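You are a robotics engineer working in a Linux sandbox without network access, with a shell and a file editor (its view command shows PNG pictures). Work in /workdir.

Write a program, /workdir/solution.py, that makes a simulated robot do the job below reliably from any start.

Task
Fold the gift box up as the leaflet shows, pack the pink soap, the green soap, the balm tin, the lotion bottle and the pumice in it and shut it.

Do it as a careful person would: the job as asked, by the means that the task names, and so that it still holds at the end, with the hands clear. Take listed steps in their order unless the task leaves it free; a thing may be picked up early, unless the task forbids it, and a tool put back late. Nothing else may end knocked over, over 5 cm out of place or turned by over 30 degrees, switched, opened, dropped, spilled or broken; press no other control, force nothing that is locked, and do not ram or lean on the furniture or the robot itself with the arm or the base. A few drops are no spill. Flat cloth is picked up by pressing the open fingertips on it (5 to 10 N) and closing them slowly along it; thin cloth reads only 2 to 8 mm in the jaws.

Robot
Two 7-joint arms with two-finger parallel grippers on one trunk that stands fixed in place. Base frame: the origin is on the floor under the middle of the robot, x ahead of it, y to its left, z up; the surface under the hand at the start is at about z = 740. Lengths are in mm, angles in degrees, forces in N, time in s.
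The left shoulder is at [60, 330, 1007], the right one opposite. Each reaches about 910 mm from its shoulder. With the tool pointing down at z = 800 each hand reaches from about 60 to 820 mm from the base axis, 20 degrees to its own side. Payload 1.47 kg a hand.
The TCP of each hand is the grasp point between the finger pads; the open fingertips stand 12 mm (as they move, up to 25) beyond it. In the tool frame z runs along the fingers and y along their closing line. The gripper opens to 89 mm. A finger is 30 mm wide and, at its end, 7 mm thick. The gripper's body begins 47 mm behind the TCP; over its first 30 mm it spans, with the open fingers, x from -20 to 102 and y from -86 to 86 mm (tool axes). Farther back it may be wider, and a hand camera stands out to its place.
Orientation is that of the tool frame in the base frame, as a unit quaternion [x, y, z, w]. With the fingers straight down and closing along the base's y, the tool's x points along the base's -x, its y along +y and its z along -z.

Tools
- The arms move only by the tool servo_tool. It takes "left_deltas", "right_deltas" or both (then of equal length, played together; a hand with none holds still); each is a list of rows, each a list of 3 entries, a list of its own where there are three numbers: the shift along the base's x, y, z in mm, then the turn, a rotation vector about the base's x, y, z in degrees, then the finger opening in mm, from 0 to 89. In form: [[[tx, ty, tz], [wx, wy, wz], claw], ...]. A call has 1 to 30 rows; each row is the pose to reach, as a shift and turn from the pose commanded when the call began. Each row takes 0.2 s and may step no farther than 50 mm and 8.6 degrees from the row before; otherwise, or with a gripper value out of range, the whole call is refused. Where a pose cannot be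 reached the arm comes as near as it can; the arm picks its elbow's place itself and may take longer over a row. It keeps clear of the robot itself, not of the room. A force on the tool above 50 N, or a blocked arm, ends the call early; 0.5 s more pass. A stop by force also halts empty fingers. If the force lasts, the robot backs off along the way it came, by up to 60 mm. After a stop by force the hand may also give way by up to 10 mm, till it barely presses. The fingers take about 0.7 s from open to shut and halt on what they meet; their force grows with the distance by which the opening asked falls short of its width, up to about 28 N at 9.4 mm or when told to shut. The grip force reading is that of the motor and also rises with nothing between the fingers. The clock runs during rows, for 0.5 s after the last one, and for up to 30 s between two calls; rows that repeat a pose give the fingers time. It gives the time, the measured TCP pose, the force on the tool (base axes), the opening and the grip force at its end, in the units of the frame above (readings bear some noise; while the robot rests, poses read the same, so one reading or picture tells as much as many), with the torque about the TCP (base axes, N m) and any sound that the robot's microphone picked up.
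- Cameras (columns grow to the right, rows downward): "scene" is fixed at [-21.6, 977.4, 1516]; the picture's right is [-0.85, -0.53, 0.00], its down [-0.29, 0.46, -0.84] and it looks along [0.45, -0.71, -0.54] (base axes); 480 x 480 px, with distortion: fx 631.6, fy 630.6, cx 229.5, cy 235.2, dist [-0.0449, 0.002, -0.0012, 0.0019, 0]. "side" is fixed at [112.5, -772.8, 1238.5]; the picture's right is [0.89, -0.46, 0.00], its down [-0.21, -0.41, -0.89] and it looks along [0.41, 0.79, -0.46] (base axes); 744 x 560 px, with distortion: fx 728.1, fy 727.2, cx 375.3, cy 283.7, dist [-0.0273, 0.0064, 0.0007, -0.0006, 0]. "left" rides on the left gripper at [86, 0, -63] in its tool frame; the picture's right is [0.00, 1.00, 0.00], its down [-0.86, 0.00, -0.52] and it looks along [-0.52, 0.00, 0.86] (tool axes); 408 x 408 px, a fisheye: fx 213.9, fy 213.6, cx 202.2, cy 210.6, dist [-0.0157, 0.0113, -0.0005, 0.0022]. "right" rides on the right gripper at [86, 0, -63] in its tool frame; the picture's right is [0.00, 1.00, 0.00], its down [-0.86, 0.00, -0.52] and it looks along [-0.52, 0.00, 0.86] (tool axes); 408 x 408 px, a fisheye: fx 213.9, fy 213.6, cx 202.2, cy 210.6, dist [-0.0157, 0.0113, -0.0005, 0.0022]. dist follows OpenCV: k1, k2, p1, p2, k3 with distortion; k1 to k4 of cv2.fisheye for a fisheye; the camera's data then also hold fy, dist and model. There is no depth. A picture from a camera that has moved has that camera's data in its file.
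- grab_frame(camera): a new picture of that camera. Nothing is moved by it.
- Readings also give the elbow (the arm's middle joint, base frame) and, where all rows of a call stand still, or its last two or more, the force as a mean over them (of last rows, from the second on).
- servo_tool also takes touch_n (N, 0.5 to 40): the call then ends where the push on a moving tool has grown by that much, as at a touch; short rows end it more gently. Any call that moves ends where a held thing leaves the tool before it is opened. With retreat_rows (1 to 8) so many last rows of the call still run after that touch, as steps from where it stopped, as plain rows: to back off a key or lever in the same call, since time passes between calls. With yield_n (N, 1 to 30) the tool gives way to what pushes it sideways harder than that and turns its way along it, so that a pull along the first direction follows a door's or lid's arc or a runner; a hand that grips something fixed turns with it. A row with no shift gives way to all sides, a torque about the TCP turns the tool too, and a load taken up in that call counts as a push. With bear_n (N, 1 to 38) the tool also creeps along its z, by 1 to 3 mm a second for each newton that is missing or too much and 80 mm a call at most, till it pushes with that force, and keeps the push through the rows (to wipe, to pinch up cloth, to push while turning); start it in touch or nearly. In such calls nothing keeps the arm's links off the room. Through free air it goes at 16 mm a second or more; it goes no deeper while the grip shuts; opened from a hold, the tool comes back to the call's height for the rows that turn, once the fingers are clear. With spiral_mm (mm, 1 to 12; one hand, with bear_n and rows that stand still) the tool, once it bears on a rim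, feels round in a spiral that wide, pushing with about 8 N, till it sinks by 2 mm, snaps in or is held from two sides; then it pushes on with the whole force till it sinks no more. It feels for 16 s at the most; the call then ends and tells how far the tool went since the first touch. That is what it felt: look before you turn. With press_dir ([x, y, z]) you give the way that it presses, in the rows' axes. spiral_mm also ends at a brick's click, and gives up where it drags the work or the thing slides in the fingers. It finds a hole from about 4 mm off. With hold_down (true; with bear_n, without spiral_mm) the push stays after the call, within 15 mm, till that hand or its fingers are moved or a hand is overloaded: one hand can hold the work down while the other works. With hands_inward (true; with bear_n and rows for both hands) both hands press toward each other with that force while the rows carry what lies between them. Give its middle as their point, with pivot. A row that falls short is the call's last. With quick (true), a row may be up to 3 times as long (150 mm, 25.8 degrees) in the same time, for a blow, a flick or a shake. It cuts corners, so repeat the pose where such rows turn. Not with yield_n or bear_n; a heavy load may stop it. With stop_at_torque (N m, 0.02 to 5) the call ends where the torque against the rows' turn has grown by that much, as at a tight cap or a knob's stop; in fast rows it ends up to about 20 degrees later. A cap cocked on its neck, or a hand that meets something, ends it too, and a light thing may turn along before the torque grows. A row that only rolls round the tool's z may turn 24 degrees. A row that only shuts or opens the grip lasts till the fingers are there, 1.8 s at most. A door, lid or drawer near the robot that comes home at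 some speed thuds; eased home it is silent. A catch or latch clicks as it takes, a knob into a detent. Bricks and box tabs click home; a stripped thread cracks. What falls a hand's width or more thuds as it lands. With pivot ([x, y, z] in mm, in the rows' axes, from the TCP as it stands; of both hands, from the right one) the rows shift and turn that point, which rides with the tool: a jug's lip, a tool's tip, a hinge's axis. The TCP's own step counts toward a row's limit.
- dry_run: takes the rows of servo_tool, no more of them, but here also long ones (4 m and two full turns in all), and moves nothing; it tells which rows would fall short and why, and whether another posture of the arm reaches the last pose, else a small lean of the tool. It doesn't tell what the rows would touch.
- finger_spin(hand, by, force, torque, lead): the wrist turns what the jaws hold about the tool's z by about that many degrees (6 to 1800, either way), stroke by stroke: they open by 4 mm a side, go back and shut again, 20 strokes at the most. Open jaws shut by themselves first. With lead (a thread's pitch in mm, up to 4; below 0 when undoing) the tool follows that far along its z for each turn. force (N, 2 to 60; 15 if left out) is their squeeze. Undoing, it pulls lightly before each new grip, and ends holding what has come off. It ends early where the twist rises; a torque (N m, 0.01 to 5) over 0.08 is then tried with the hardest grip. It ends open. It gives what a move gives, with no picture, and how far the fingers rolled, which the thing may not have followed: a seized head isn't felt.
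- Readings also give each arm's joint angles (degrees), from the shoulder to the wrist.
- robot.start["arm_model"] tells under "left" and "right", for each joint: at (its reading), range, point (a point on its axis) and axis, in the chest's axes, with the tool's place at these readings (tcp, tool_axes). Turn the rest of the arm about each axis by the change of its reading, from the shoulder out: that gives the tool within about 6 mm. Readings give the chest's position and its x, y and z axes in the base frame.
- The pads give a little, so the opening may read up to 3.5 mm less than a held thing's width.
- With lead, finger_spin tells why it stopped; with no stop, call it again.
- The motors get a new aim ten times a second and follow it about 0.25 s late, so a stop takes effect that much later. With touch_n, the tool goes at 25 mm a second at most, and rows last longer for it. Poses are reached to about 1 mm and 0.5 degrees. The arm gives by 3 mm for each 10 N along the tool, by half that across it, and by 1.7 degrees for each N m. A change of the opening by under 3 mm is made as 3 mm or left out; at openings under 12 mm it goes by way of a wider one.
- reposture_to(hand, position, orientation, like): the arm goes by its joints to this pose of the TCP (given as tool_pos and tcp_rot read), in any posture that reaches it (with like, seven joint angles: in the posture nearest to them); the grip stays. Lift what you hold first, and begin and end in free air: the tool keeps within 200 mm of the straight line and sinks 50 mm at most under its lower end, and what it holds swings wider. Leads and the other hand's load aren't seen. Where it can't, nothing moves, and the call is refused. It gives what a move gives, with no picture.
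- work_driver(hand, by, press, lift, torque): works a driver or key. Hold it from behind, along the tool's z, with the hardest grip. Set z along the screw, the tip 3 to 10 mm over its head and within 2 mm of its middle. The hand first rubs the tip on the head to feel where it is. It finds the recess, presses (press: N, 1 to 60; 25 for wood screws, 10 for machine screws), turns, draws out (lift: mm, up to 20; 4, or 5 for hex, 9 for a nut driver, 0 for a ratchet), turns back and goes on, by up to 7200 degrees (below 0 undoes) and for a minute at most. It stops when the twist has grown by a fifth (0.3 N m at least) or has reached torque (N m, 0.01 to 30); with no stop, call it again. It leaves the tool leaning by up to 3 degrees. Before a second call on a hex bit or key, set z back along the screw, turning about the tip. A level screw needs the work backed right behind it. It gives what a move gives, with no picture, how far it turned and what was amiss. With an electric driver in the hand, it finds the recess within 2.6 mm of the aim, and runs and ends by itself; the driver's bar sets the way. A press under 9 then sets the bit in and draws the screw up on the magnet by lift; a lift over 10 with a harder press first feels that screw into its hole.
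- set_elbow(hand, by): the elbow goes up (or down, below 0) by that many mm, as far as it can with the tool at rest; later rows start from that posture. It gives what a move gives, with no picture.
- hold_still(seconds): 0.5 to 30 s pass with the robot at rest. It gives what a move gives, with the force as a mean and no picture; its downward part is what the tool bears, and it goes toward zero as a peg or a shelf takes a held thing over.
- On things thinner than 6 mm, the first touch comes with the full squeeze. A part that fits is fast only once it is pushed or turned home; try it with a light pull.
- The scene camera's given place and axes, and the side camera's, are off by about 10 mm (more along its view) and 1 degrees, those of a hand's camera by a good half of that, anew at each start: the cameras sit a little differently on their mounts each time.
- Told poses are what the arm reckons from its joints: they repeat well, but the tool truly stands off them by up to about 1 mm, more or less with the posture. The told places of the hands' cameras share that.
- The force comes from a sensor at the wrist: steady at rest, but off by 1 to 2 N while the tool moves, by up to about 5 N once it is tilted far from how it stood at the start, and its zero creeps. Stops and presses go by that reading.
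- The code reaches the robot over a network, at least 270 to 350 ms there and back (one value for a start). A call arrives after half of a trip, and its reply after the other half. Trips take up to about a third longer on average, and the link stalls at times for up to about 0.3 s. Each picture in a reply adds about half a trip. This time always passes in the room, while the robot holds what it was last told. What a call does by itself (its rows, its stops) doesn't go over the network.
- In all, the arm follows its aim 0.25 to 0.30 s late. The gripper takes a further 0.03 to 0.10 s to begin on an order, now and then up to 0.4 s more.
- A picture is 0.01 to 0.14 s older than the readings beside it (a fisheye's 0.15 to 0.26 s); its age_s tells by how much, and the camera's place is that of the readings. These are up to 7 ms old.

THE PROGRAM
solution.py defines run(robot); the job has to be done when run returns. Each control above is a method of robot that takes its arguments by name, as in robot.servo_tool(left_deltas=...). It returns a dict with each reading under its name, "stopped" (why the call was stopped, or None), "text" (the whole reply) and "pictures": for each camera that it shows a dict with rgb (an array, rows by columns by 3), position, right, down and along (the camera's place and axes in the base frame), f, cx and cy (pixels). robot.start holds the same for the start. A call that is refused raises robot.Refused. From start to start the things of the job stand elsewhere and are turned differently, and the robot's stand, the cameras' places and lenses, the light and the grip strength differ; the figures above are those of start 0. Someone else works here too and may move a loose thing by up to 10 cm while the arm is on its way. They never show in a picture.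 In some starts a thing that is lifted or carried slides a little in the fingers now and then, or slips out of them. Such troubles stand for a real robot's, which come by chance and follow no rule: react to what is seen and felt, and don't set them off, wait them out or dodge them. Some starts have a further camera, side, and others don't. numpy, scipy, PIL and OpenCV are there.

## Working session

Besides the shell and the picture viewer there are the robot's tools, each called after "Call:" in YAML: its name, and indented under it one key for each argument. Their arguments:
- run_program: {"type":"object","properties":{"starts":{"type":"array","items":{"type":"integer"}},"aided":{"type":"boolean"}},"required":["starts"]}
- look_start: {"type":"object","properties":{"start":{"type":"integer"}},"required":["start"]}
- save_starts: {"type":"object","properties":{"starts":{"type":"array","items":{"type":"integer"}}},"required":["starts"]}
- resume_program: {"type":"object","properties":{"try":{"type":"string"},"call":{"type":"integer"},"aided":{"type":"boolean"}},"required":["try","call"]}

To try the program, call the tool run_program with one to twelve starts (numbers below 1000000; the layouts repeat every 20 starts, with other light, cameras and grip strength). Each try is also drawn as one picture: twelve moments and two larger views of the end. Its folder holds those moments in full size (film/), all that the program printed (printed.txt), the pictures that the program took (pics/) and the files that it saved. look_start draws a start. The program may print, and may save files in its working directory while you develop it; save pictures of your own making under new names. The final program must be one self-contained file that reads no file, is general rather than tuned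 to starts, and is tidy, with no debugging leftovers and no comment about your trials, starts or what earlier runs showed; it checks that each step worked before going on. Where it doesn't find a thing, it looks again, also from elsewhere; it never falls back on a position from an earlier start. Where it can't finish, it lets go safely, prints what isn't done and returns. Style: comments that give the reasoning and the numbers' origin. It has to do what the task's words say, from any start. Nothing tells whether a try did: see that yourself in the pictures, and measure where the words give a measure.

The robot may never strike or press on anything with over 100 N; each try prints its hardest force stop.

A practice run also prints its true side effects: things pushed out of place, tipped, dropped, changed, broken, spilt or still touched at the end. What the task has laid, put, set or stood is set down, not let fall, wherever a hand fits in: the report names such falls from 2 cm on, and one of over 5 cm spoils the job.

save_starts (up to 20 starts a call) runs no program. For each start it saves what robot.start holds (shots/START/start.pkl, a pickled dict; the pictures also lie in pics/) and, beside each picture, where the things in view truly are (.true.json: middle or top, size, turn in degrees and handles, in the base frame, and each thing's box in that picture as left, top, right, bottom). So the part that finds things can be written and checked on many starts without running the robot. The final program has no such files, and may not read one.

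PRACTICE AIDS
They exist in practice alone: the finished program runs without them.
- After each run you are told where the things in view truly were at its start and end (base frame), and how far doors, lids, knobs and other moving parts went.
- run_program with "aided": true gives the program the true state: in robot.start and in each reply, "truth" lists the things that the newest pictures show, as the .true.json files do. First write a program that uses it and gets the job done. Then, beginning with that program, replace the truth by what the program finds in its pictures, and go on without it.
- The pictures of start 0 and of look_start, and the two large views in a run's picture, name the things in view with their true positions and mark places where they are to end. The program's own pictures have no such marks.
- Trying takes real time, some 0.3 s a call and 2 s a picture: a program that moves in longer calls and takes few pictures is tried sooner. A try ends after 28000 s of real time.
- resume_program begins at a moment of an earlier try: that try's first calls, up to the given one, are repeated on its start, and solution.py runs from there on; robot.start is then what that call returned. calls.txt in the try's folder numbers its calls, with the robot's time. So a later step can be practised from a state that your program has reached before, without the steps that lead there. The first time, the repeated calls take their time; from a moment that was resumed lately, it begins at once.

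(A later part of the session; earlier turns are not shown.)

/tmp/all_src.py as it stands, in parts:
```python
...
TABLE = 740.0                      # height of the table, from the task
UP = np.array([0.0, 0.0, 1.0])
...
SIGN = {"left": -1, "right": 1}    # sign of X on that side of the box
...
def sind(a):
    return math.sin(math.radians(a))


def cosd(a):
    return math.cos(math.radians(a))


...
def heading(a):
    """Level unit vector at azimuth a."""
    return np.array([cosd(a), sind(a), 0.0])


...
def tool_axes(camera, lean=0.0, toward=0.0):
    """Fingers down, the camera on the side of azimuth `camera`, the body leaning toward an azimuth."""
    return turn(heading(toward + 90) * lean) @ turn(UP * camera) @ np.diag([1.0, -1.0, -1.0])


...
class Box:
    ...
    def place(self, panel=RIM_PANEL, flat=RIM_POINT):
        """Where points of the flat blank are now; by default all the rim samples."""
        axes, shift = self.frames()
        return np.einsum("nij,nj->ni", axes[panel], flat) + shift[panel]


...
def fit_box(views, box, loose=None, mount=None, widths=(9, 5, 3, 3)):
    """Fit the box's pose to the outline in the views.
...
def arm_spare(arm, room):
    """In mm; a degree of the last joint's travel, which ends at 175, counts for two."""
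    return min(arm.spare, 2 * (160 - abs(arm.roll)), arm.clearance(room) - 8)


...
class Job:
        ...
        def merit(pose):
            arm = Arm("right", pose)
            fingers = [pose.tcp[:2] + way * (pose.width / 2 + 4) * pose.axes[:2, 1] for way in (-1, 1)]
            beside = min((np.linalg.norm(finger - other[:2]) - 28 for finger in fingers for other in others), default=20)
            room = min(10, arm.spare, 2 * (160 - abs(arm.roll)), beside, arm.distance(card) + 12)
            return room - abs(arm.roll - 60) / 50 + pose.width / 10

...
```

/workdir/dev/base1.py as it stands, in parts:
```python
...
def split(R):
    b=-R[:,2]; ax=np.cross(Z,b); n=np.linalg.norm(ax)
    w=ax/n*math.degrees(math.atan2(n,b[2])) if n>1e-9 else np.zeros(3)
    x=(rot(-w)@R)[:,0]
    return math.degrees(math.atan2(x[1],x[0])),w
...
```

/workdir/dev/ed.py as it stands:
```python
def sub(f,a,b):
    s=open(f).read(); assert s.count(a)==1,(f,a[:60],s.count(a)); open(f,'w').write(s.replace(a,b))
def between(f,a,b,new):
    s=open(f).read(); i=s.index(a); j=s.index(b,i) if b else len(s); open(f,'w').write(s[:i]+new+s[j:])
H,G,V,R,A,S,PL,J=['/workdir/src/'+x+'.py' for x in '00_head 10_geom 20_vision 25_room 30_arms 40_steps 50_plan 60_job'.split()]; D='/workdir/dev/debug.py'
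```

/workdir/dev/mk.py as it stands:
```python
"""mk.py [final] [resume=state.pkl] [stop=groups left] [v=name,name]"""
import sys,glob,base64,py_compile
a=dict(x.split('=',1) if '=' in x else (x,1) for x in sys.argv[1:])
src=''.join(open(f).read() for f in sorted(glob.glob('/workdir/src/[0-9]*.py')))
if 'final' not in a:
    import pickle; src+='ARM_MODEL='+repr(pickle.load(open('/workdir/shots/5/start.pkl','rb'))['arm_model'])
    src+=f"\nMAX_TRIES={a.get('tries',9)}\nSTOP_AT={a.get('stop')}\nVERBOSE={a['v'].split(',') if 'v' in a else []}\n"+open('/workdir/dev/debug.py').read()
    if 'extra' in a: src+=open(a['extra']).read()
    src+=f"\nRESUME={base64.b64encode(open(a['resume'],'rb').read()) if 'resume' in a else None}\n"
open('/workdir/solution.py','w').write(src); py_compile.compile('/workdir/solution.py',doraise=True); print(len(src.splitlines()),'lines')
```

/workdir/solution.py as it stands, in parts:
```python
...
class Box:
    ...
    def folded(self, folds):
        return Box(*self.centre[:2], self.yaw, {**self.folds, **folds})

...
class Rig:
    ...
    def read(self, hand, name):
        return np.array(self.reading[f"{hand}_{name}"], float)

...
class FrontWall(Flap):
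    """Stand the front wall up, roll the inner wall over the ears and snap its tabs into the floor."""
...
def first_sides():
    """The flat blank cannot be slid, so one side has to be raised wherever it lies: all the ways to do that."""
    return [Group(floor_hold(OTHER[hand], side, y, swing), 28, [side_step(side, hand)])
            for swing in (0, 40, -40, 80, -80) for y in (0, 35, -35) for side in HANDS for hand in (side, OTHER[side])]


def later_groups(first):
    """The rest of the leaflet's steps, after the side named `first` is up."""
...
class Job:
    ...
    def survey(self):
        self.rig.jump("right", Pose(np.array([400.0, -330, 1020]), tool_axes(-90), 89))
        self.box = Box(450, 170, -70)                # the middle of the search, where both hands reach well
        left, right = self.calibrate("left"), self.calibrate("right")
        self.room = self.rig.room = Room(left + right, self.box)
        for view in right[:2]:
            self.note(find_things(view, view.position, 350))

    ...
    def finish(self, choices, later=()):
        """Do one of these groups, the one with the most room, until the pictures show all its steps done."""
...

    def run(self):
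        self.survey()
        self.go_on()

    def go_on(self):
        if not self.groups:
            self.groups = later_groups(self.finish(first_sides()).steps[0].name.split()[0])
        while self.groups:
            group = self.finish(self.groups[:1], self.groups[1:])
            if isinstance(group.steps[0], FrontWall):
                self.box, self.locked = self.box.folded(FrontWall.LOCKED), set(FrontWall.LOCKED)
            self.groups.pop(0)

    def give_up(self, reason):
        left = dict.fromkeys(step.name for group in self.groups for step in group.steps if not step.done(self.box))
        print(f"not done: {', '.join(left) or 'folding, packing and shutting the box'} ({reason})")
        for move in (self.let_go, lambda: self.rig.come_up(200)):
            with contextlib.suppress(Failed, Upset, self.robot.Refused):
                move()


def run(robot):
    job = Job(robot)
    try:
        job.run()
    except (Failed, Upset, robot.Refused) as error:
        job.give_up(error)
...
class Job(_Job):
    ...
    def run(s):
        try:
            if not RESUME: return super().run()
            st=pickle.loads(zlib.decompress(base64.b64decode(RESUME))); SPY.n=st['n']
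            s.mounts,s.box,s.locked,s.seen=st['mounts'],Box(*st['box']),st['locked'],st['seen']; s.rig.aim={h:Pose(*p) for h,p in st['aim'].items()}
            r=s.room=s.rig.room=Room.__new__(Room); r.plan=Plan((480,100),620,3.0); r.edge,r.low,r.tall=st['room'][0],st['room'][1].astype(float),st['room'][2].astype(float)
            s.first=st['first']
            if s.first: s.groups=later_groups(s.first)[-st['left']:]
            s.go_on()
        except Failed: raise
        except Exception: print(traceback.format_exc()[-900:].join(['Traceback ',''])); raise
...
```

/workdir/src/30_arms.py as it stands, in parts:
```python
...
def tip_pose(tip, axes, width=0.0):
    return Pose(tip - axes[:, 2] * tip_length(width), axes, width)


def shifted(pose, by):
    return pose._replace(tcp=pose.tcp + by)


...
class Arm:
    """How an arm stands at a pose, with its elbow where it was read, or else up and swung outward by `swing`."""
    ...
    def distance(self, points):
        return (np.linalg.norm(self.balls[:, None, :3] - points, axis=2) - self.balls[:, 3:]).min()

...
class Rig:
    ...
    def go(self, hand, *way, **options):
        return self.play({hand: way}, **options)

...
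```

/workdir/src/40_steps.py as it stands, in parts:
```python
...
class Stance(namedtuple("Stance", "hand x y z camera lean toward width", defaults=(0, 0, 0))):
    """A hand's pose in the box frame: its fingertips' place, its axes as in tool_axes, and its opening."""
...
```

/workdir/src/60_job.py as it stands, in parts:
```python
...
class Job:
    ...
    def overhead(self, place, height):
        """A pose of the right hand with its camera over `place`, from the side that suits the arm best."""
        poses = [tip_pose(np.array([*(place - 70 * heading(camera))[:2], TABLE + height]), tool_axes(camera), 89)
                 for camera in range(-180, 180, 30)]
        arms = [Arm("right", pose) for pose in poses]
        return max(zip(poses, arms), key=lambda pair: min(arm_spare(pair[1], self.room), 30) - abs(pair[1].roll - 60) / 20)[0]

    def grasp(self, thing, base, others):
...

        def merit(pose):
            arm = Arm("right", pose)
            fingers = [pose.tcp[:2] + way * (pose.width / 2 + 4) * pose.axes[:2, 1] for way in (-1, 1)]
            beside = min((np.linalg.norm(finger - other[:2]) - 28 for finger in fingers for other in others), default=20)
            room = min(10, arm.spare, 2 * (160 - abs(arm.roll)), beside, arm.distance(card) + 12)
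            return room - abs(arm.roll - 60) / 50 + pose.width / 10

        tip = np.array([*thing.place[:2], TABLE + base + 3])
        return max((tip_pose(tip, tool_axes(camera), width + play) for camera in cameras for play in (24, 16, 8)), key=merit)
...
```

```bash
cd /workdir; cp -r src dev/src_bak_1215; python3 - <<'E'
exec(open('dev/ed.py').read())
between(J,"    def run(self):\n        self.survey()","    def give_up",'''    def run(self):
        self.survey()
        first = self.finish(first_sides()).steps[0]
        self.groups = later_groups(first.name.split()[0])
        self.work_through()

    def work_through(self):
        while self.groups:
            group = self.finish(self.groups[:1], self.groups[1:])
            if isinstance(group.steps[0], FrontWall):
                self.box, self.locked = self.box.folded(FrontWall.LOCKED), set(FrontWall.LOCKED)
            self.groups.pop(0)

''')
sub(D,'''            s.go_on()
''','''            else: s.groups=later_groups(s.finish(first_sides()).steps[0].name.split()[0])
            s.work_through()
''')
E
python3 dev/mk.py final; awk 'length>120{print FILENAME":"FNR": "length": "$0}' src/*.py; python3 -m pyflakes solution.py 2>&1 | head
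```

```text
1620 lines
src/25_room.py:76: 127:     points = (length * ray.real + 1j * width * ray.imag) / 2 / (abs(ray.real) ** power + abs(ray.imag) ** power) ** (1 / power)
src/40_steps.py:82: 122:             rig.go(hand, *[shifted(start, out * (length * cosd(angle) - edge) + UP * length * (sind(angle) - sind(first)))
src/40_steps.py:121: 121:         return Stance(self.hand, SIGN[self.hand] * x, y, np.interp(angle, [30, 110], [8, 12]), 90 - 90 * SIGN[self.hand])
src/60_job.py:66: 126:             box = fit_box(views, box, {name: 5 for name, angle in box.folds.items() if angle > 5 and name not in self.locked})
src/60_job.py:220: 126:         return max(zip(poses, arms), key=lambda pair: min(arm_spare(pair[1], self.room), 30) - abs(pair[1].roll - 60) / 20)[0]
src/60_job.py:232: 121:             beside = min((np.linalg.norm(finger - other[:2]) - 28 for finger in fingers for other in others), default=20)
src/60_job.py:237: 125:         return max((tip_pose(tip, tool_axes(camera), width + play) for camera in cameras for play in (24, 16, 8)), key=merit)
python3.13: No module named pyflakes
```

```bash
cd /workdir; python3 - <<'E'
exec(open('dev/ed.py').read())
sub(R,'''    points = (length * ray.real + 1j * width * ray.imag) / 2 / (abs(ray.real) ** power + abs(ray.imag) ** power) ** (1 / power)
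''','''    size = (abs(ray.real) ** power + abs(ray.imag) ** power) ** (1 / power)
    points = (length * ray.real + 1j * width * ray.imag) / (2 * size)
''')
sub(S,'''            rig.go(hand, *[shifted(start, out * (length * cosd(angle) - edge) + UP * length * (sind(angle) - sind(first)))
                           for angle in np.linspace(low, high, 4)[1:]])
''','''            rig.go(hand, *[shifted(start, length * (out * (cosd(a) - cosd(first)) + UP * (sind(a) - sind(first))))
                           for a in np.linspace(low, high, 4)[1:]])
''')
sub(S,'''        return Stance(self.hand, SIGN[self.hand] * x, y, np.interp(angle, [30, 110], [8, 12]), 90 - 90 * SIGN[self.hand])
''','''        z = np.interp(angle, [30, 110], [8, 12])
        return Stance(self.hand, SIGN[self.hand] * x, y, z, 90 - 90 * SIGN[self.hand])
''')
sub(J,'''            box = fit_box(views, box, {name: 5 for name, angle in box.folds.items() if angle > 5 and name not in self.locked})
''','''            loose = {name: 5 for name, angle in box.folds.items() if angle > 5 and name not in self.locked}
            box = fit_box(views, box, loose)
''')
sub(J,'''        poses = [tip_pose(np.array([*(place - 70 * heading(camera))[:2], TABLE + height]), tool_axes(camera), 89)
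                 for camera in range(-180, 180, 30)]
        arms = [Arm("right", pose) for pose in poses]
        return max(zip(poses, arms), key=lambda pair: min(arm_spare(pair[1], self.room), 30) - abs(pair[1].roll - 60) / 20)[0]
''','''        def merit(pose):
            arm = Arm("right", pose)
            return min(arm_spare(arm, self.room), 30) - abs(arm.roll - 60) / 20

        above = np.array([*place[:2], TABLE + height])
        return max((tip_pose(above - 70 * heading(camera), tool_axes(camera), 89) for camera in range(-180, 180, 30)),
                   key=merit)
''')
sub(J,'''            beside = min((np.linalg.norm(finger - other[:2]) - 28 for finger in fingers for other in others), default=20)
            room = min(10, arm.spare, 2 * (160 - abs(arm.roll)), beside, arm.distance(card) + 12)
''','''            beside = [np.linalg.norm(finger - other[:2]) - 28 for finger in fingers for other in others]
            room = min(10, arm.spare, 2 * (160 - abs(arm.roll)), arm.distance(card) + 12, *beside)
''')
sub(J,'''        return max((tip_pose(tip, tool_axes(camera), width + play) for camera in cameras for play in (24, 16, 8)), key=merit)
''','''        return max((tip_pose(tip, tool_axes(camera), width + play) for camera in cameras for play in (24, 16, 8)),
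                   key=merit)
''')
E
awk 'length>120{print FILENAME":"FNR": "length": "$0}' src/*.py; python3 dev/mk.py v=all tries=4
```

```text
1731 lines
```

Call:
run_program:
  starts: [49,38,36,40,42,48,53,21]
  aided: true

```text
start 49: the program ran to its end; ended at 1159 s after 557 calls; force stops 0; side effects: none; picture: runs/061_start49/film.png
truly, at the start (base frame, mm): gift box middle [348.0, 236.0, 741.0], turned -42.0 degrees; pink soap middle [302.0, -280.0, 759.0], turned -38.0 degrees; gift box inside top [349.0, 237.0, 743.0], turned -42.0 degrees; green soap middle [446.0, -290.0, 759.0], turned -38.0 degrees; balm tin middle [394.0, -357.0, 758.0], turned -38.0 degrees; lotion bottle middle [355.0, -220.0, 759.0], turned -38.0 degrees; pumice middle [408.0, -160.0, 759.0], turned -38.0 degrees; gift box right front ear middle [370.0, 81.0, 741.0], turned to -0.0 degrees (shut 90.0, open 0.0); gift box right side middle [437.0, 155.0, 741.0], turned to 0.0 degrees (shut 90.0, open 0.0); gift box fittings board middle [412.0, -252.0, 744.0], turned -38.0 degrees; gift box right back ear middle [503.0, 227.0, 741.0], turned to 0.0 degrees (shut 90.0, open 0.0); gift box front wall middle [282.0, 163.0, 741.0], turned to -0.0 degrees (shut 90.0, open 0.0); gift box wall top middle [264.0, 143.0, 741.0], turned to -0.0 degrees (shut 90.0, open 0.0); gift box inner wall middle [245.0, 123.0, 741.0], turned to -0.0 degrees (shut 90.0, open 0.0); gift box back wall middle [414.0, 309.0, 741.0], turned to -0.0 degrees (shut 90.0, open 0.0); gift box right lid wing middle [561.0, 305.0, 741.0], turned to 0.0 degrees (shut 90.0, open 0.0)
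truly, at the end (base frame, mm): gift box middle [313.0, 175.0, 741.0], turned -86.0 degrees; pink soap middle [282.0, 232.0, 753.0], turned 3.0 degrees; gift box inside top [314.0, 175.0, 743.0], turned -86.0 degrees; green soap middle [286.0, 177.0, 753.0], turned 3.0 degrees; balm tin middle [345.0, 228.0, 752.0], turned 117.0 degrees; lotion bottle middle [349.0, 137.0, 753.0], turned -87.0 degrees; pumice middle [289.0, 121.0, 753.0], turned 3.0 degrees; gift box right lid wing middle [320.0, 83.0, 771.0], turned to 87.7 degrees (shut 90.0, open 0.0); gift box left lid wing middle [308.0, 268.0, 771.0], turned to 87.7 degrees (shut 90.0, open 0.0); gift box right side middle [319.0, 78.0, 766.0], turned to 89.2 degrees (shut 90.0, open 0.0); gift box left side middle [306.0, 272.0, 766.0], turned to 89.2 degrees (shut 90.0, open 0.0); gift box left back ear middle [378.0, 249.0, 766.0], turned to 91.3 degrees (shut 90.0, open 0.0); gift box right back ear middle [387.0, 110.0, 766.0], turned to 91.2 degrees (shut 90.0, open 0.0); gift box lid middle [317.0, 175.0, 789.0], turned to 90.1 degrees (shut 90.0, open 0.0); gift box right front ear middle [246.0, 103.0, 766.0], turned to 89.6 degrees (shut 90.0, open 0.0); gift box back wall middle [386.0, 180.0, 766.0], turned to 90.5 degrees (shut 90.0, open 0.0)
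truly, parts that move: gift box right front ear turns from 90 (shut) to 0 (open) degrees: -0 at the start, -7.9 to 158.3 on the way, 89.6 at the end; gift box right side turns from 90 (shut) to 0 (open) degrees: 0 at the start, 0 to 138.3 on the way, 89.2 at the end; gift box right back ear turns from 90 (shut) to 0 (open) degrees: 0 at the start, -7.8 to 160.2 on the way, 91.2 at the end; gift box front wall turns from 90 (shut) to 0 (open) degrees: -0 at the start, -0.2 to 90.6 on the way, 89.5 at the end; gift box wall top turns from 90 (shut) to 0 (open) degrees: -0 at the start, -0 to 82.8 on the way, 80.9 at the end; gift box inner wall turns from 90 (shut) to 0 (open) degrees: -0 at the start, -0 to 121.1 on the way, 98.1 at the end; gift box back wall turns from 90 (shut) to 0 (open) degrees: -0 at the start, -0.3 to 90.5 on the way, 90.5 at the end; gift box right lid wing turns from 90 (shut) to 0 (open) degrees: 0 at the start, 0 to 94.2 on the way, 87.7 at the end
[433] trying again: a pose was out of reach
[438] trying again: a pose was out of reach
[449] trying again: a pose was out of reach

start 38: the program ran to its end; ended at 1143 s after 536 calls; force stops 0; side effects: none; picture: runs/061_start38/film.png
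truly, at the start (base frame, mm): gift box middle [435.0, 225.0, 741.0], turned -37.0 degrees; pink soap middle [509.0, -49.0, 759.0], turned -161.0 degrees; gift box inside top [436.0, 227.0, 743.0], turned -37.0 degrees; green soap middle [421.0, -164.0, 759.0], turned -161.0 degrees; balm tin middle [394.0, -84.0, 758.0], turned -161.0 degrees; lotion bottle middle [530.0, -127.0, 759.0], turned -161.0 degrees; pumice middle [551.0, -204.0, 759.0], turned -161.0 degrees; gift box fittings board middle [472.0, -157.0, 744.0], turned -161.0 degrees; gift box front wall middle [376.0, 147.0, 741.0], turned to -0.0 degrees (shut 90.0, open 0.0); gift box wall top middle [360.0, 125.0, 741.0], turned to -0.0 degrees (shut 90.0, open 0.0); gift box inner wall middle [344.0, 103.0, 741.0], turned to -0.0 degrees (shut 90.0, open 0.0); gift box right side middle [532.0, 153.0, 741.0], turned to 0.0 degrees (shut 90.0, open 0.0); gift box left side middle [338.0, 297.0, 741.0], turned to 0.0 degrees (shut 90.0, open 0.0); gift box back wall middle [494.0, 304.0, 741.0], turned to -0.0 degrees (shut 90.0, open 0.0); gift box right front ear middle [472.0, 73.0, 741.0], turned to -0.0 degrees (shut 90.0, open 0.0); gift box left front ear middle [279.0, 217.0, 741.0], turned to -0.0 degrees (shut 90.0, open 0.0)
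truly, at the end (base frame, mm): gift box middle [351.0, 204.0, 741.0], turned -87.0 degrees; pink soap middle [319.0, 263.0, 753.0], turned 3.0 degrees; gift box inside top [353.0, 204.0, 743.0], turned -87.0 degrees; green soap middle [325.0, 206.0, 753.0], turned 3.0 degrees; balm tin middle [384.0, 258.0, 752.0], turned -68.0 degrees; lotion bottle middle [388.0, 167.0, 753.0], turned -87.0 degrees; pumice middle [328.0, 152.0, 753.0], turned 2.0 degrees; gift box right lid wing middle [358.0, 112.0, 771.0], turned to 87.6 degrees (shut 90.0, open 0.0); gift box left lid wing middle [347.0, 297.0, 771.0], turned to 87.7 degrees (shut 90.0, open 0.0); gift box right side middle [357.0, 108.0, 766.0], turned to 89.2 degrees (shut 90.0, open 0.0); gift box left side middle [345.0, 301.0, 766.0], turned to 89.3 degrees (shut 90.0, open 0.0); gift box left back ear middle [415.0, 278.0, 766.0], turned to 94.3 degrees (shut 90.0, open 0.0); gift box right back ear middle [424.0, 139.0, 766.0], turned to 93.7 degrees (shut 90.0, open 0.0); gift box lid middle [355.0, 205.0, 789.0], turned to 89.6 degrees (shut 90.0, open 0.0); gift box right front ear middle [284.0, 133.0, 766.0], turned to 89.6 degrees (shut 90.0, open 0.0); gift box back wall middle [425.0, 209.0, 766.0], turned to 90.6 degrees (shut 90.0, open 0.0)
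truly, parts that move: gift box front wall turns from 90 (shut) to 0 (open) degrees: -0 at the start, -0.2 to 90.7 on the way, 89.5 at the end; gift box wall top turns from 90 (shut) to 0 (open) degrees: -0 at the start, -0 to 82.7 on the way, 80.9 at the end; gift box inner wall turns from 90 (shut) to 0 (open) degrees: -0 at the start, -0 to 126.8 on the way, 98.1 at the end; gift box right side turns from 90 (shut) to 0 (open) degrees: 0 at the start, 0 to 137.5 on the way, 89.2 at the end; gift box left side turns from 90 (shut) to 0 (open) degrees: 0 at the start, 0 to 139.2 on the way, 89.3 at the end; gift box back wall turns from 90 (shut) to 0 (open) degrees: -0 at the start, -0.3 to 90.6 on the way, 90.6 at the end; gift box right front ear turns from 90 (shut) to 0 (open) degrees: -0 at the start, -6.3 to 156.6 on the way, 89.6 at the end; gift box left front ear turns from 90 (shut) to 0 (open) degrees: -0 at the start, -9.8 to 161 on the way, 89.6 at the end

start 36: the program ran to its end; ended at 1118 s after 512 calls; force stops 0; side effects: none; picture: runs/061_start36/film.png
truly, at the start (base frame, mm): gift box middle [439.0, 58.0, 741.0], turned -66.0 degrees; pink soap middle [442.0, -409.0, 759.0], turned 27.0 degrees; gift box inside top [441.0, 59.0, 743.0], turned -66.0 degrees; green soap middle [513.0, -284.0, 759.0], turned 27.0 degrees; balm tin middle [551.0, -360.0, 758.0], turned 27.0 degrees; lotion bottle middle [410.0, -335.0, 759.0], turned 27.0 degrees; pumice middle [379.0, -262.0, 759.0], turned 27.0 degrees; gift box right side middle [488.0, -53.0, 741.0], turned to 0.0 degrees (shut 90.0, open 0.0); gift box right front ear middle [396.0, -93.0, 741.0], turned to -0.0 degrees (shut 90.0, open 0.0); gift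 box right back ear middle [577.0, -13.0, 741.0], turned to 0.0 degrees (shut 90.0, open 0.0); gift box front wall middle [349.0, 18.0, 741.0], turned to -0.0 degrees (shut 90.0, open 0.0); gift box wall top middle [324.0, 7.0, 741.0], turned to -0.0 degrees (shut 90.0, open 0.0); gift box back wall middle [529.0, 97.0, 741.0], turned to -0.0 degrees (shut 90.0, open 0.0); gift box inner wall middle [299.0, -4.0, 741.0], turned to 0.0 degrees (shut 90.0, open 0.0); gift box fittings board middle [464.0, -297.0, 744.0], turned 27.0 degrees; gift box right lid wing middle [661.0, 35.0, 741.0], turned to 0.0 degrees (shut 90.0, open 0.0)
truly, at the end (base frame, mm): gift box middle [341.0, 142.0, 741.0], turned -86.0 degrees; pink soap middle [308.0, 201.0, 753.0], turned -176.0 degrees; gift box inside top [343.0, 142.0, 743.0], turned -86.0 degrees; green soap middle [314.0, 144.0, 753.0], turned -176.0 degrees; balm tin middle [372.0, 196.0, 752.0], turned 150.0 degrees; lotion bottle middle [376.0, 121.0, 753.0], turned 94.0 degrees; pumice middle [318.0, 89.0, 753.0], turned -176.0 degrees; gift box right lid wing middle [349.0, 49.0, 771.0], turned to 87.6 degrees (shut 90.0, open 0.0); gift box left lid wing middle [337.0, 234.0, 771.0], turned to 87.7 degrees (shut 90.0, open 0.0); gift box right side middle [348.0, 45.0, 766.0], turned to 89.2 degrees (shut 90.0, open 0.0); gift box left side middle [335.0, 238.0, 766.0], turned to 89.2 degrees (shut 90.0, open 0.0); gift box left back ear middle [406.0, 216.0, 766.0], turned to 93.3 degrees (shut 90.0, open 0.0); gift box right back ear middle [415.0, 77.0, 766.0], turned to 92.8 degrees (shut 90.0, open 0.0); gift box lid middle [346.0, 142.0, 789.0], turned to 89.8 degrees (shut 90.0, open 0.0); gift box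 right front ear middle [275.0, 70.0, 766.0], turned to 89.6 degrees (shut 90.0, open 0.0); gift box left front ear middle [266.0, 205.0, 766.0], turned to 89.6 degrees (shut 90.0, open 0.0)
truly, parts that move: gift box right side turns from 90 (shut) to 0 (open) degrees: 0 at the start, 0 to 142.1 on the way, 89.2 at the end; gift box right front ear turns from 90 (shut) to 0 (open) degrees: -0 at the start, -16.8 to 154.9 on the way, 89.6 at the end; gift box right back ear turns from 90 (shut) to 0 (open) degrees: 0 at the start, -16.7 to 161.3 on the way, 92.8 at the end; gift box front wall turns from 90 (shut) to 0 (open) degrees: -0 at the start, -0.1 to 90.7 on the way, 89.5 at the end; gift box wall top turns from 90 (shut) to 0 (open) degrees: -0 at the start, -0 to 82.6 on the way, 80.5 at the end; gift box back wall turns from 90 (shut) to 0 (open) degrees: -0 at the start, -0.3 to 90.6 on the way, 90.6 at the end; gift box inner wall turns from 90 (shut) to 0 (open) degrees: 0 at the start, 0 to 127.2 on the way, 98.6 at the end; gift box right lid wing turns from 90 (shut) to 0 (open) degrees: 0 at the start, 0 to 93.5 on the way, 87.6 at the end

start 40: the program ran to its end; ended at 1239 s after 567 calls; force stops 0; side effects: none; picture: runs/061_start40/film.png
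truly, at the start (base frame, mm): gift box middle [453.0, 130.0, 741.0], turned -54.0 degrees; pink soap middle [478.0, -309.0, 759.0], turned -30.0 degrees; gift box inside top [454.0, 131.0, 743.0], turned -54.0 degrees; green soap middle [622.0, -300.0, 759.0], turned -30.0 degrees; balm tin middle [579.0, -373.0, 758.0], turned -30.0 degrees; lotion bottle middle [522.0, -242.0, 759.0], turned -30.0 degrees; pumice middle [566.0, -176.0, 759.0], turned -30.0 degrees; gift box front wall middle [374.0, 72.0, 741.0], turned to -0.0 degrees (shut 90.0, open 0.0); gift box wall top middle [352.0, 55.0, 741.0], turned to -0.0 degrees (shut 90.0, open 0.0); gift box inner wall middle [330.0, 39.0, 741.0], turned to -0.0 degrees (shut 90.0, open 0.0); gift box right front ear middle [444.0, -26.0, 741.0], turned to -0.0 degrees (shut 90.0, open 0.0); gift box right side middle [525.0, 33.0, 741.0], turned to 0.0 degrees (shut 90.0, open 0.0); gift box left front ear middle [301.0, 168.0, 741.0], turned to -0.0 degrees (shut 90.0, open 0.0); gift box fittings board middle [584.0, -266.0, 744.0], turned -30.0 degrees; gift box left side middle [381.0, 227.0, 741.0], turned to 0.0 degrees (shut 90.0, open 0.0); gift box back wall middle [532.0, 188.0, 741.0], turned to -0.0 degrees (shut 90.0, open 0.0)
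truly, at the end (base frame, mm): gift box middle [405.0, 138.0, 741.0], turned -86.0 degrees; pink soap middle [376.0, 198.0, 753.0], turned 4.0 degrees; gift box inside top [407.0, 138.0, 743.0], turned -86.0 degrees; green soap middle [379.0, 142.0, 753.0], turned 3.0 degrees; balm tin middle [438.0, 192.0, 752.0], turned 93.0 degrees; lotion bottle middle [443.0, 103.0, 753.0], turned -86.0 degrees; pumice middle [381.0, 85.0, 753.0], turned 3.0 degrees; gift box right lid wing middle [413.0, 45.0, 771.0], turned to 87.6 degrees (shut 90.0, open 0.0); gift box right side middle [412.0, 41.0, 766.0], turned to 89.2 degrees (shut 90.0, open 0.0); gift box left lid wing middle [401.0, 230.0, 771.0], turned to 87.7 degrees (shut 90.0, open 0.0); gift box left side middle [399.0, 234.0, 766.0], turned to 89.5 degrees (shut 90.0, open 0.0); gift box left back ear middle [470.0, 212.0, 766.0], turned to 93.5 degrees (shut 90.0, open 0.0); gift box right back ear middle [479.0, 73.0, 766.0], turned to 92.9 degrees (shut 90.0, open 0.0); gift box lid middle [410.0, 138.0, 789.0], turned to 89.7 degrees (shut 90.0, open 0.0); gift box right front ear middle [339.0, 66.0, 766.0], turned to 89.6 degrees (shut 90.0, open 0.0); gift box back wall middle [479.0, 143.0, 766.0], turned to 90.6 degrees (shut 90.0, open 0.0)
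truly, parts that move: gift box front wall turns from 90 (shut) to 0 (open) degrees: -0 at the start, -0.1 to 90.7 on the way, 89.5 at the end; gift box wall top turns from 90 (shut) to 0 (open) degrees: -0 at the start, -0 to 82.1 on the way, 80.1 at the end; gift box inner wall turns from 90 (shut) to 0 (open) degrees: -0 at the start, -0 to 127.2 on the way, 98.9 at the end; gift box right front ear turns from 90 (shut) to 0 (open) degrees: -0 at the start, -9.6 to 157.9 on the way, 89.6 at the end; gift box right side turns from 90 (shut) to 0 (open) degrees: 0 at the start, 0 to 139.2 on the way, 89.2 at the end; gift box left front ear turns from 90 (shut) to 0 (open) degrees: -0 at the start, -9.5 to 158.7 on the way, 89.6 at the end; gift box left side turns from 90 (shut) to 0 (open) degrees: 0 at the start, 0 to 139.1 on the way, 89.5 at the end; gift box back wall turns from 90 (shut) to 0 (open) degrees: -0 at the start, -0.2 to 90.6 on the way, 90.6 at the end
[515] trying again: the wings did not go in

start 42: the program ran to its end; ended at 382 s after 191 calls; force stops 0; side effects: none; picture: runs/061_start42/film.png
truly, at the start (base frame, mm): gift box middle [433.0, 160.0, 741.0], turned -115.0 degrees; pink soap middle [545.0, -208.0, 759.0], turned 173.0 degrees; gift box inside top [435.0, 159.0, 743.0], turned -115.0 degrees; green soap middle [416.0, -273.0, 759.0], turned 173.0 degrees; balm tin middle [426.0, -188.0, 758.0], turned 173.0 degrees; lotion bottle middle [530.0, -287.0, 759.0], turned 173.0 degrees; pumice middle [515.0, -365.0, 759.0], turned 173.0 degrees; gift box fittings board middle [464.0, -289.0, 744.0], turned 173.0 degrees; gift box back wall middle [522.0, 118.0, 741.0], turned to -0.0 degrees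 (shut 90.0, open 0.0); gift box right side middle [382.0, 51.0, 741.0], turned to 0.0 degrees (shut 90.0, open 0.0); gift box right back ear middle [471.0, 9.0, 741.0], turned to 0.0 degrees (shut 90.0, open 0.0); gift box front wall middle [344.0, 202.0, 741.0], turned to -0.0 degrees (shut 90.0, open 0.0); gift box left side middle [484.0, 269.0, 741.0], turned to 0.0 degrees (shut 90.0, open 0.0); gift box wall top middle [319.0, 213.0, 741.0], turned to -0.0 degrees (shut 90.0, open 0.0); gift box right front ear middle [292.0, 93.0, 741.0], turned to -0.0 degrees (shut 90.0, open 0.0); gift box left back ear middle [573.0, 228.0, 741.0], turned to 0.0 degrees (shut 90.0, open 0.0)
truly, at the end (base frame, mm): gift box middle [462.0, 164.0, 742.0], turned -75.0 degrees; pink soap middle [545.0, -208.0, 759.0], turned 173.0 degrees; gift box inside top [464.0, 164.0, 743.0], turned -75.0 degrees; green soap middle [416.0, -273.0, 759.0], turned 173.0 degrees; balm tin middle [426.0, -188.0, 758.0], turned 173.0 degrees; lotion bottle middle [530.0, -287.0, 759.0], turned 173.0 degrees; pumice middle [515.0, -365.0, 759.0], turned 173.0 degrees; gift box right side middle [488.0, 68.0, 766.0], turned to 84.0 degrees (shut 90.0, open 0.0); gift box left back ear middle [531.0, 285.0, 765.0], turned to -0.9 degrees (shut 90.0, open 0.0); gift box left side middle [437.0, 260.0, 765.0], turned to 82.5 degrees (shut 90.0, open 0.0); gift box right back ear middle [582.0, 92.0, 765.0], turned to -0.9 degrees (shut 90.0, open 0.0); gift box right front ear middle [390.0, 49.0, 766.0], turned to 13.5 degrees (shut 90.0, open 0.0); gift box left lid wing middle [622.0, 320.0, 742.0], turned to 0.0 degrees (shut 90.0, open 0.0); gift box back wall middle [557.0, 189.0,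 741.0], turned to -0.0 degrees (shut 90.0, open 0.0); gift box left front ear middle [340.0, 235.0, 765.0], turned to -0.9 degrees (shut 90.0, open 0.0); gift box front wall middle [367.0, 138.0, 742.0], turned to 0.0 degrees (shut 90.0, open 0.0)
truly, parts that move: gift box back wall turns from 90 (shut) to 0 (open) degrees: -0 at the start, -0.1 to 0.2 on the way, -0 at the end; gift box right side turns from 90 (shut) to 0 (open) degrees: 0 at the start, 0 to 141.3 on the way, 84 at the end; gift box right back ear turns from 90 (shut) to 0 (open) degrees: 0 at the start, -14.1 to 0.1 on the way, -0.9 at the end; gift box front wall turns from 90 (shut) to 0 (open) degrees: -0 at the start, -0.3 to -0 on the way, 0 at the end; gift box left side turns from 90 (shut) to 0 (open) degrees: 0 at the start, 0 to 139.3 on the way, 82.5 at the end; gift box wall top turns from 90 (shut) to 0 (open) degrees: -0 at the start, -0 to 0.8 on the way, 0.8 at the end; gift box right front ear turns from 90 (shut) to 0 (open) degrees: -0 at the start, -14.1 to 31.5 on the way, 13.5 at the end; gift box left back ear turns from 90 (shut) to 0 (open) degrees: 0 at the start, -9.9 to 0.1 on the way, -0.9 at the end
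[113] trying again: the right front ear caught on something
[135] trying again: the right front ear caught on something
[157] trying again: the right front ear caught on something
[179] trying again: the right front ear caught on something
[189] not done: right front ear, right back ear, right side, left front ear,

start 48: the program ran to its end; ended at 371 s after 179 calls; force stops 0; side effects: none; picture: runs/061_start48/film.png
truly, at the start (base frame, mm): gift box middle [421.0, 260.0, 741.0], turned -81.0 degrees; pink soap middle [443.0, -287.0, 759.0], turned 54.0 degrees; gift box inside top [423.0, 260.0, 743.0], turned -81.0 degrees; green soap middle [448.0, -143.0, 759.0], turned 54.0 degrees; balm tin middle [517.0, -192.0, 758.0], turned 54.0 degrees; lotion bottle middle [381.0, -236.0, 759.0], turned 54.0 degrees; pumice middle [319.0, -185.0, 759.0], turned 54.0 degrees; gift box fittings board middle [411.0, -177.0, 744.0], turned 54.0 degrees; gift box right front ear middle [341.0, 126.0, 741.0], turned to -0.0 degrees (shut 90.0, open 0.0); gift box right side middle [440.0, 141.0, 741.0], turned to 0.0 degrees (shut 90.0, open 0.0); gift box front wall middle [324.0, 245.0, 741.0], turned to -0.0 degrees (shut 90.0, open 0.0); gift box wall top middle [297.0, 241.0, 741.0], turned to -0.0 degrees (shut 90.0, open 0.0); gift box right back ear middle [536.0, 156.0, 741.0], turned to 0.0 degrees (shut 90.0, open 0.0); gift box inner wall middle [270.0, 237.0, 741.0], turned to -0.0 degrees (shut 90.0, open 0.0); gift box back wall middle [518.0, 275.0, 741.0], turned to -0.0 degrees (shut 90.0, open 0.0); gift box right lid wing middle [630.0, 181.0, 741.0], turned to 0.0 degrees (shut 90.0, open 0.0)
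truly, at the end (base frame, mm): gift box middle [412.0, 261.0, 741.0], turned -81.0 degrees; pink soap middle [443.0, -287.0, 759.0], turned 54.0 degrees; gift box inside top [413.0, 261.0, 743.0], turned -81.0 degrees; green soap middle [448.0, -143.0, 759.0], turned 54.0 degrees; balm tin middle [517.0, -192.0, 758.0], turned 54.0 degrees; lotion bottle middle [381.0, -236.0, 759.0], turned 54.0 degrees; pumice middle [319.0, -185.0, 759.0], turned 54.0 degrees; gift box right side middle [427.0, 164.0, 766.0], turned to 85.7 degrees (shut 90.0, open 0.0); gift box left back ear middle [493.0, 375.0, 765.0], turned to -0.9 degrees (shut 90.0, open 0.0); gift box left side middle [397.0, 360.0, 765.0], turned to 82.9 degrees (shut 90.0, open 0.0); gift box right back ear middle [524.0, 174.0, 765.0], turned to -9.8 degrees (shut 90.0, open 0.0); gift box right front ear middle [328.0, 156.0, 766.0], turned to 14.0 degrees (shut 90.0, open 0.0); gift box left lid wing middle [587.0, 400.0, 742.0], turned to 0.0 degrees (shut 90.0, open 0.0); gift box left front ear middle [298.0, 345.0, 765.0], turned to -0.9 degrees (shut 90.0, open 0.0); gift box back wall middle [509.0, 276.0, 741.0], turned to 0.0 degrees (shut 90.0, open 0.0); gift box right lid wing middle [620.0, 182.0, 742.0], turned to 0.0 degrees (shut 90.0, open 0.0)
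truly, parts that move: gift box right front ear turns from 90 (shut) to 0 (open) degrees: -0 at the start, -22.8 to 35.3 on the way, 14 at the end; gift box right side turns from 90 (shut) to 0 (open) degrees: 0 at the start, 0 to 144.3 on the way, 85.7 at the end; gift box front wall turns from 90 (shut) to 0 (open) degrees: -0 at the start, -0.4 to 0.1 on the way, 0 at the end; gift box wall top turns from 90 (shut) to 0 (open) degrees: -0 at the start, -0 to 1 on the way, 1 at the end; gift box right back ear turns from 90 (shut) to 0 (open) degrees: 0 at the start, -22.8 to 0.1 on the way, -9.8 at the end; gift box inner wall turns from 90 (shut) to 0 (open) degrees: -0 at the start, -0 to -0 on the way, -0 at the end; gift box back wall turns from 90 (shut) to 0 (open) degrees: -0 at the start, -0 to 0.2 on the way, 0 at the end; gift box right lid wing turns from 90 (shut) to 0 (open) degrees: 0 at the start, 0 to 0 on the way, 0 at the end
[101] trying again: the right front ear caught on something
[123] trying again: the right front ear caught on something
[145] trying again: the right front ear caught on something
[167] trying again: the right front ear caught on something
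[177] not done: right front ear, right back ear, right side, left front ear,

start 53: the program ran to its end; ended at 1147 s after 531 calls; force stops 0; side effects: none; picture: runs/061_start53/film.png
truly, at the start (base frame, mm): gift box middle [401.0, 265.0, 741.0], turned -78.0 degrees; pink soap middle [374.0, -7.0, 759.0], turned -120.0 degrees; gift box inside top [403.0, 265.0, 743.0], turned -78.0 degrees; green soap middle [384.0, -151.0, 759.0], turned -120.0 degrees; balm tin middle [310.0, -109.0, 758.0], turned -120.0 degrees; lotion bottle middle [441.0, -51.0, 759.0], turned -120.0 degrees; pumice middle [508.0, -94.0, 759.0], turned -120.0 degrees; gift box fittings board middle [417.0, -112.0, 744.0], turned -120.0 degrees; gift box right side middle [426.0, 147.0, 741.0], turned to 0.0 degrees (shut 90.0, open 0.0); gift box right back ear middle [522.0, 167.0, 741.0], turned to 0.0 degrees (shut 90.0, open 0.0); gift box right front ear middle [329.0, 126.0, 741.0], turned to -0.0 degrees (shut 90.0, open 0.0); gift box back wall middle [497.0, 285.0, 741.0], turned to -0.0 degrees (shut 90.0, open 0.0); gift box front wall middle [305.0, 244.0, 741.0], turned to -0.0 degrees (shut 90.0, open 0.0); gift box wall top middle [278.0, 238.0, 741.0], turned to -0.0 degrees (shut 90.0, open 0.0); gift box inner wall middle [252.0, 233.0, 741.0], turned to 0.0 degrees (shut 90.0, open 0.0); gift box left side middle [376.0, 383.0, 741.0], turned to 0.0 degrees (shut 90.0, open 0.0)
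truly, at the end (base frame, mm): gift box middle [313.0, 199.0, 741.0], turned -86.0 degrees; pink soap middle [284.0, 256.0, 753.0], turned 4.0 degrees; gift box inside top [315.0, 199.0, 743.0], turned -86.0 degrees; green soap middle [288.0, 201.0, 753.0], turned 4.0 degrees; balm tin middle [346.0, 254.0, 752.0], turned -41.0 degrees; lotion bottle middle [351.0, 162.0, 753.0], turned -86.0 degrees; pumice middle [292.0, 146.0, 753.0], turned 3.0 degrees; gift box right lid wing middle [322.0, 107.0, 770.0], turned to 87.7 degrees (shut 90.0, open 0.0); gift box left lid wing middle [308.0, 291.0, 770.0], turned to 87.7 degrees (shut 90.0, open 0.0); gift box right side middle [320.0, 102.0, 766.0], turned to 89.3 degrees (shut 90.0, open 0.0); gift box left side middle [306.0, 295.0, 766.0], turned to 89.5 degrees (shut 90.0, open 0.0); gift box left back ear middle [377.0, 273.0, 766.0], turned to 92.8 degrees (shut 90.0, open 0.0); gift box right back ear middle [387.0, 134.0, 766.0], turned to 92.8 degrees (shut 90.0, open 0.0); gift box lid middle [318.0, 199.0, 788.0], turned to 90.3 degrees (shut 90.0, open 0.0); gift box right front ear middle [247.0, 126.0, 766.0], turned to 89.6 degrees (shut 90.0, open 0.0); gift box back wall middle [387.0, 204.0, 766.0], turned to 90.6 degrees (shut 90.0, open 0.0)
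truly, parts that move: gift box right side turns from 90 (shut) to 0 (open) degrees: 0 at the start, 0 to 139.3 on the way, 89.3 at the end; gift box right back ear turns from 90 (shut) to 0 (open) degrees: 0 at the start, -10.1 to 164.5 on the way, 92.8 at the end; gift box right front ear turns from 90 (shut) to 0 (open) degrees: -0 at the start, -10.1 to 160.2 on the way, 89.6 at the end; gift box back wall turns from 90 (shut) to 0 (open) degrees: -0 at the start, -0.3 to 90.6 on the way, 90.6 at the end; gift box front wall turns from 90 (shut) to 0 (open) degrees: -0 at the start, -0 to 90.7 on the way, 89.5 at the end; gift box wall top turns from 90 (shut) to 0 (open) degrees: -0 at the start, -0 to 82.7 on the way, 81 at the end; gift box inner wall turns from 90 (shut) to 0 (open) degrees: 0 at the start, 0 to 122.8 on the way, 98.1 at the end; gift box left side turns from 90 (shut) to 0 (open) degrees: 0 at the start, 0 to 141.8 on the way, 89.5 at the end

start 21: the program ran to its end; ended at 1257 s after 601 calls; force stops 0; side effects: none; picture: runs/061_start21/film.png
truly, at the start (base frame, mm): gift box middle [415.0, 181.0, 741.0], turned -68.0 degrees; pink soap middle [388.0, -167.0, 759.0], turned -56.0 degrees; gift box inside top [416.0, 182.0, 743.0], turned -68.0 degrees; green soap middle [521.0, -222.0, 759.0], turned -56.0 degrees; balm tin middle [451.0, -270.0, 758.0], turned -56.0 degrees; lotion bottle middle [457.0, -127.0, 759.0], turned -56.0 degrees; pumice middle [526.0, -86.0, 759.0], turned -56.0 degrees; gift box back wall middle [506.0, 217.0, 741.0], turned to -0.0 degrees (shut 90.0, open 0.0); gift box right side middle [459.0, 69.0, 741.0], turned to 0.0 degrees (shut 90.0, open 0.0); gift box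 front wall middle [323.0, 145.0, 741.0], turned to -0.0 degrees (shut 90.0, open 0.0); gift box right back ear middle [550.0, 105.0, 741.0], turned to 0.0 degrees (shut 90.0, open 0.0); gift box wall top middle [298.0, 135.0, 741.0], turned to -0.0 degrees (shut 90.0, open 0.0); gift box left side middle [371.0, 293.0, 741.0], turned to 0.0 degrees (shut 90.0, open 0.0); gift box right front ear middle [366.0, 32.0, 741.0], turned to -0.0 degrees (shut 90.0, open 0.0); gift box fittings board middle [502.0, -175.0, 744.0], turned -56.0 degrees; gift box inner wall middle [273.0, 125.0, 741.0], turned to 0.0 degrees (shut 90.0, open 0.0)
truly, at the end (base frame, mm): gift box middle [344.0, 197.0, 741.0], turned -87.0 degrees; pink soap middle [312.0, 257.0, 753.0], turned 2.0 degrees; gift box inside top [345.0, 197.0, 743.0], turned -87.0 degrees; green soap middle [314.0, 202.0, 753.0], turned 3.0 degrees; balm tin middle [374.0, 251.0, 752.0], turned 52.0 degrees; lotion bottle middle [380.0, 162.0, 753.0], turned -87.0 degrees; pumice middle [318.0, 145.0, 753.0], turned 2.0 degrees; gift box right lid wing middle [350.0, 104.0, 793.0], turned to 87.0 degrees (shut 90.0, open 0.0); gift box left lid wing middle [340.0, 290.0, 793.0], turned to 87.4 degrees (shut 90.0, open 0.0); gift box right side middle [349.0, 100.0, 766.0], turned to 88.6 degrees (shut 90.0, open 0.0); gift box lid middle [353.0, 198.0, 809.0], turned to 75.7 degrees (shut 90.0, open 0.0); gift box left side middle [338.0, 294.0, 766.0], turned to 89.3 degrees (shut 90.0, open 0.0); gift box left back ear middle [408.0, 271.0, 766.0], turned to 94.6 degrees (shut 90.0, open 0.0); gift box right back ear middle [416.0, 131.0, 766.0], turned to 93.8 degrees (shut 90.0, open 0.0); gift box lid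 flap middle [283.0, 194.0, 810.0], turned to 92.9 degrees (shut 90.0, open 0.0); gift box right front ear middle [277.0, 125.0, 766.0], turned to 89.6 degrees (shut 90.0, open 0.0)
truly, parts that move: gift box back wall turns from 90 (shut) to 0 (open) degrees: -0 at the start, -0.4 to 90.6 on the way, 88.7 at the end; gift box right side turns from 90 (shut) to 0 (open) degrees: 0 at the start, 0 to 139.6 on the way, 88.6 at the end; gift box front wall turns from 90 (shut) to 0 (open) degrees: -0 at the start, -0.2 to 90.6 on the way, 89.5 at the end; gift box right back ear turns from 90 (shut) to 0 (open) degrees: 0 at the start, -10.6 to 162.8 on the way, 93.8 at the end; gift box wall top turns from 90 (shut) to 0 (open) degrees: -0 at the start, -0 to 80.8 on the way, 79.1 at the end; gift box left side turns from 90 (shut) to 0 (open) degrees: 0 at the start, 0 to 138.6 on the way, 89.3 at the end; gift box right front ear turns from 90 (shut) to 0 (open) degrees: -0 at the start, -10.6 to 161.8 on the way, 89.6 at the end; gift box inner wall turns from 90 (shut) to 0 (open) degrees: 0 at the start, 0 to 121.2 on the way, 99.9 at the end
[205] trying again: the finger did not meet the table beside the front wall
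[436] trying again: stopped in row 1 (right hand): the held thing left the tool; the comma
[561] trying again: the lid does not go home
[571] trying again: the lid does not go home
[581] trying again: the lid does not go home
[591] trying again: the lid does not go home
[599] not done: lid (dev: tries)
```

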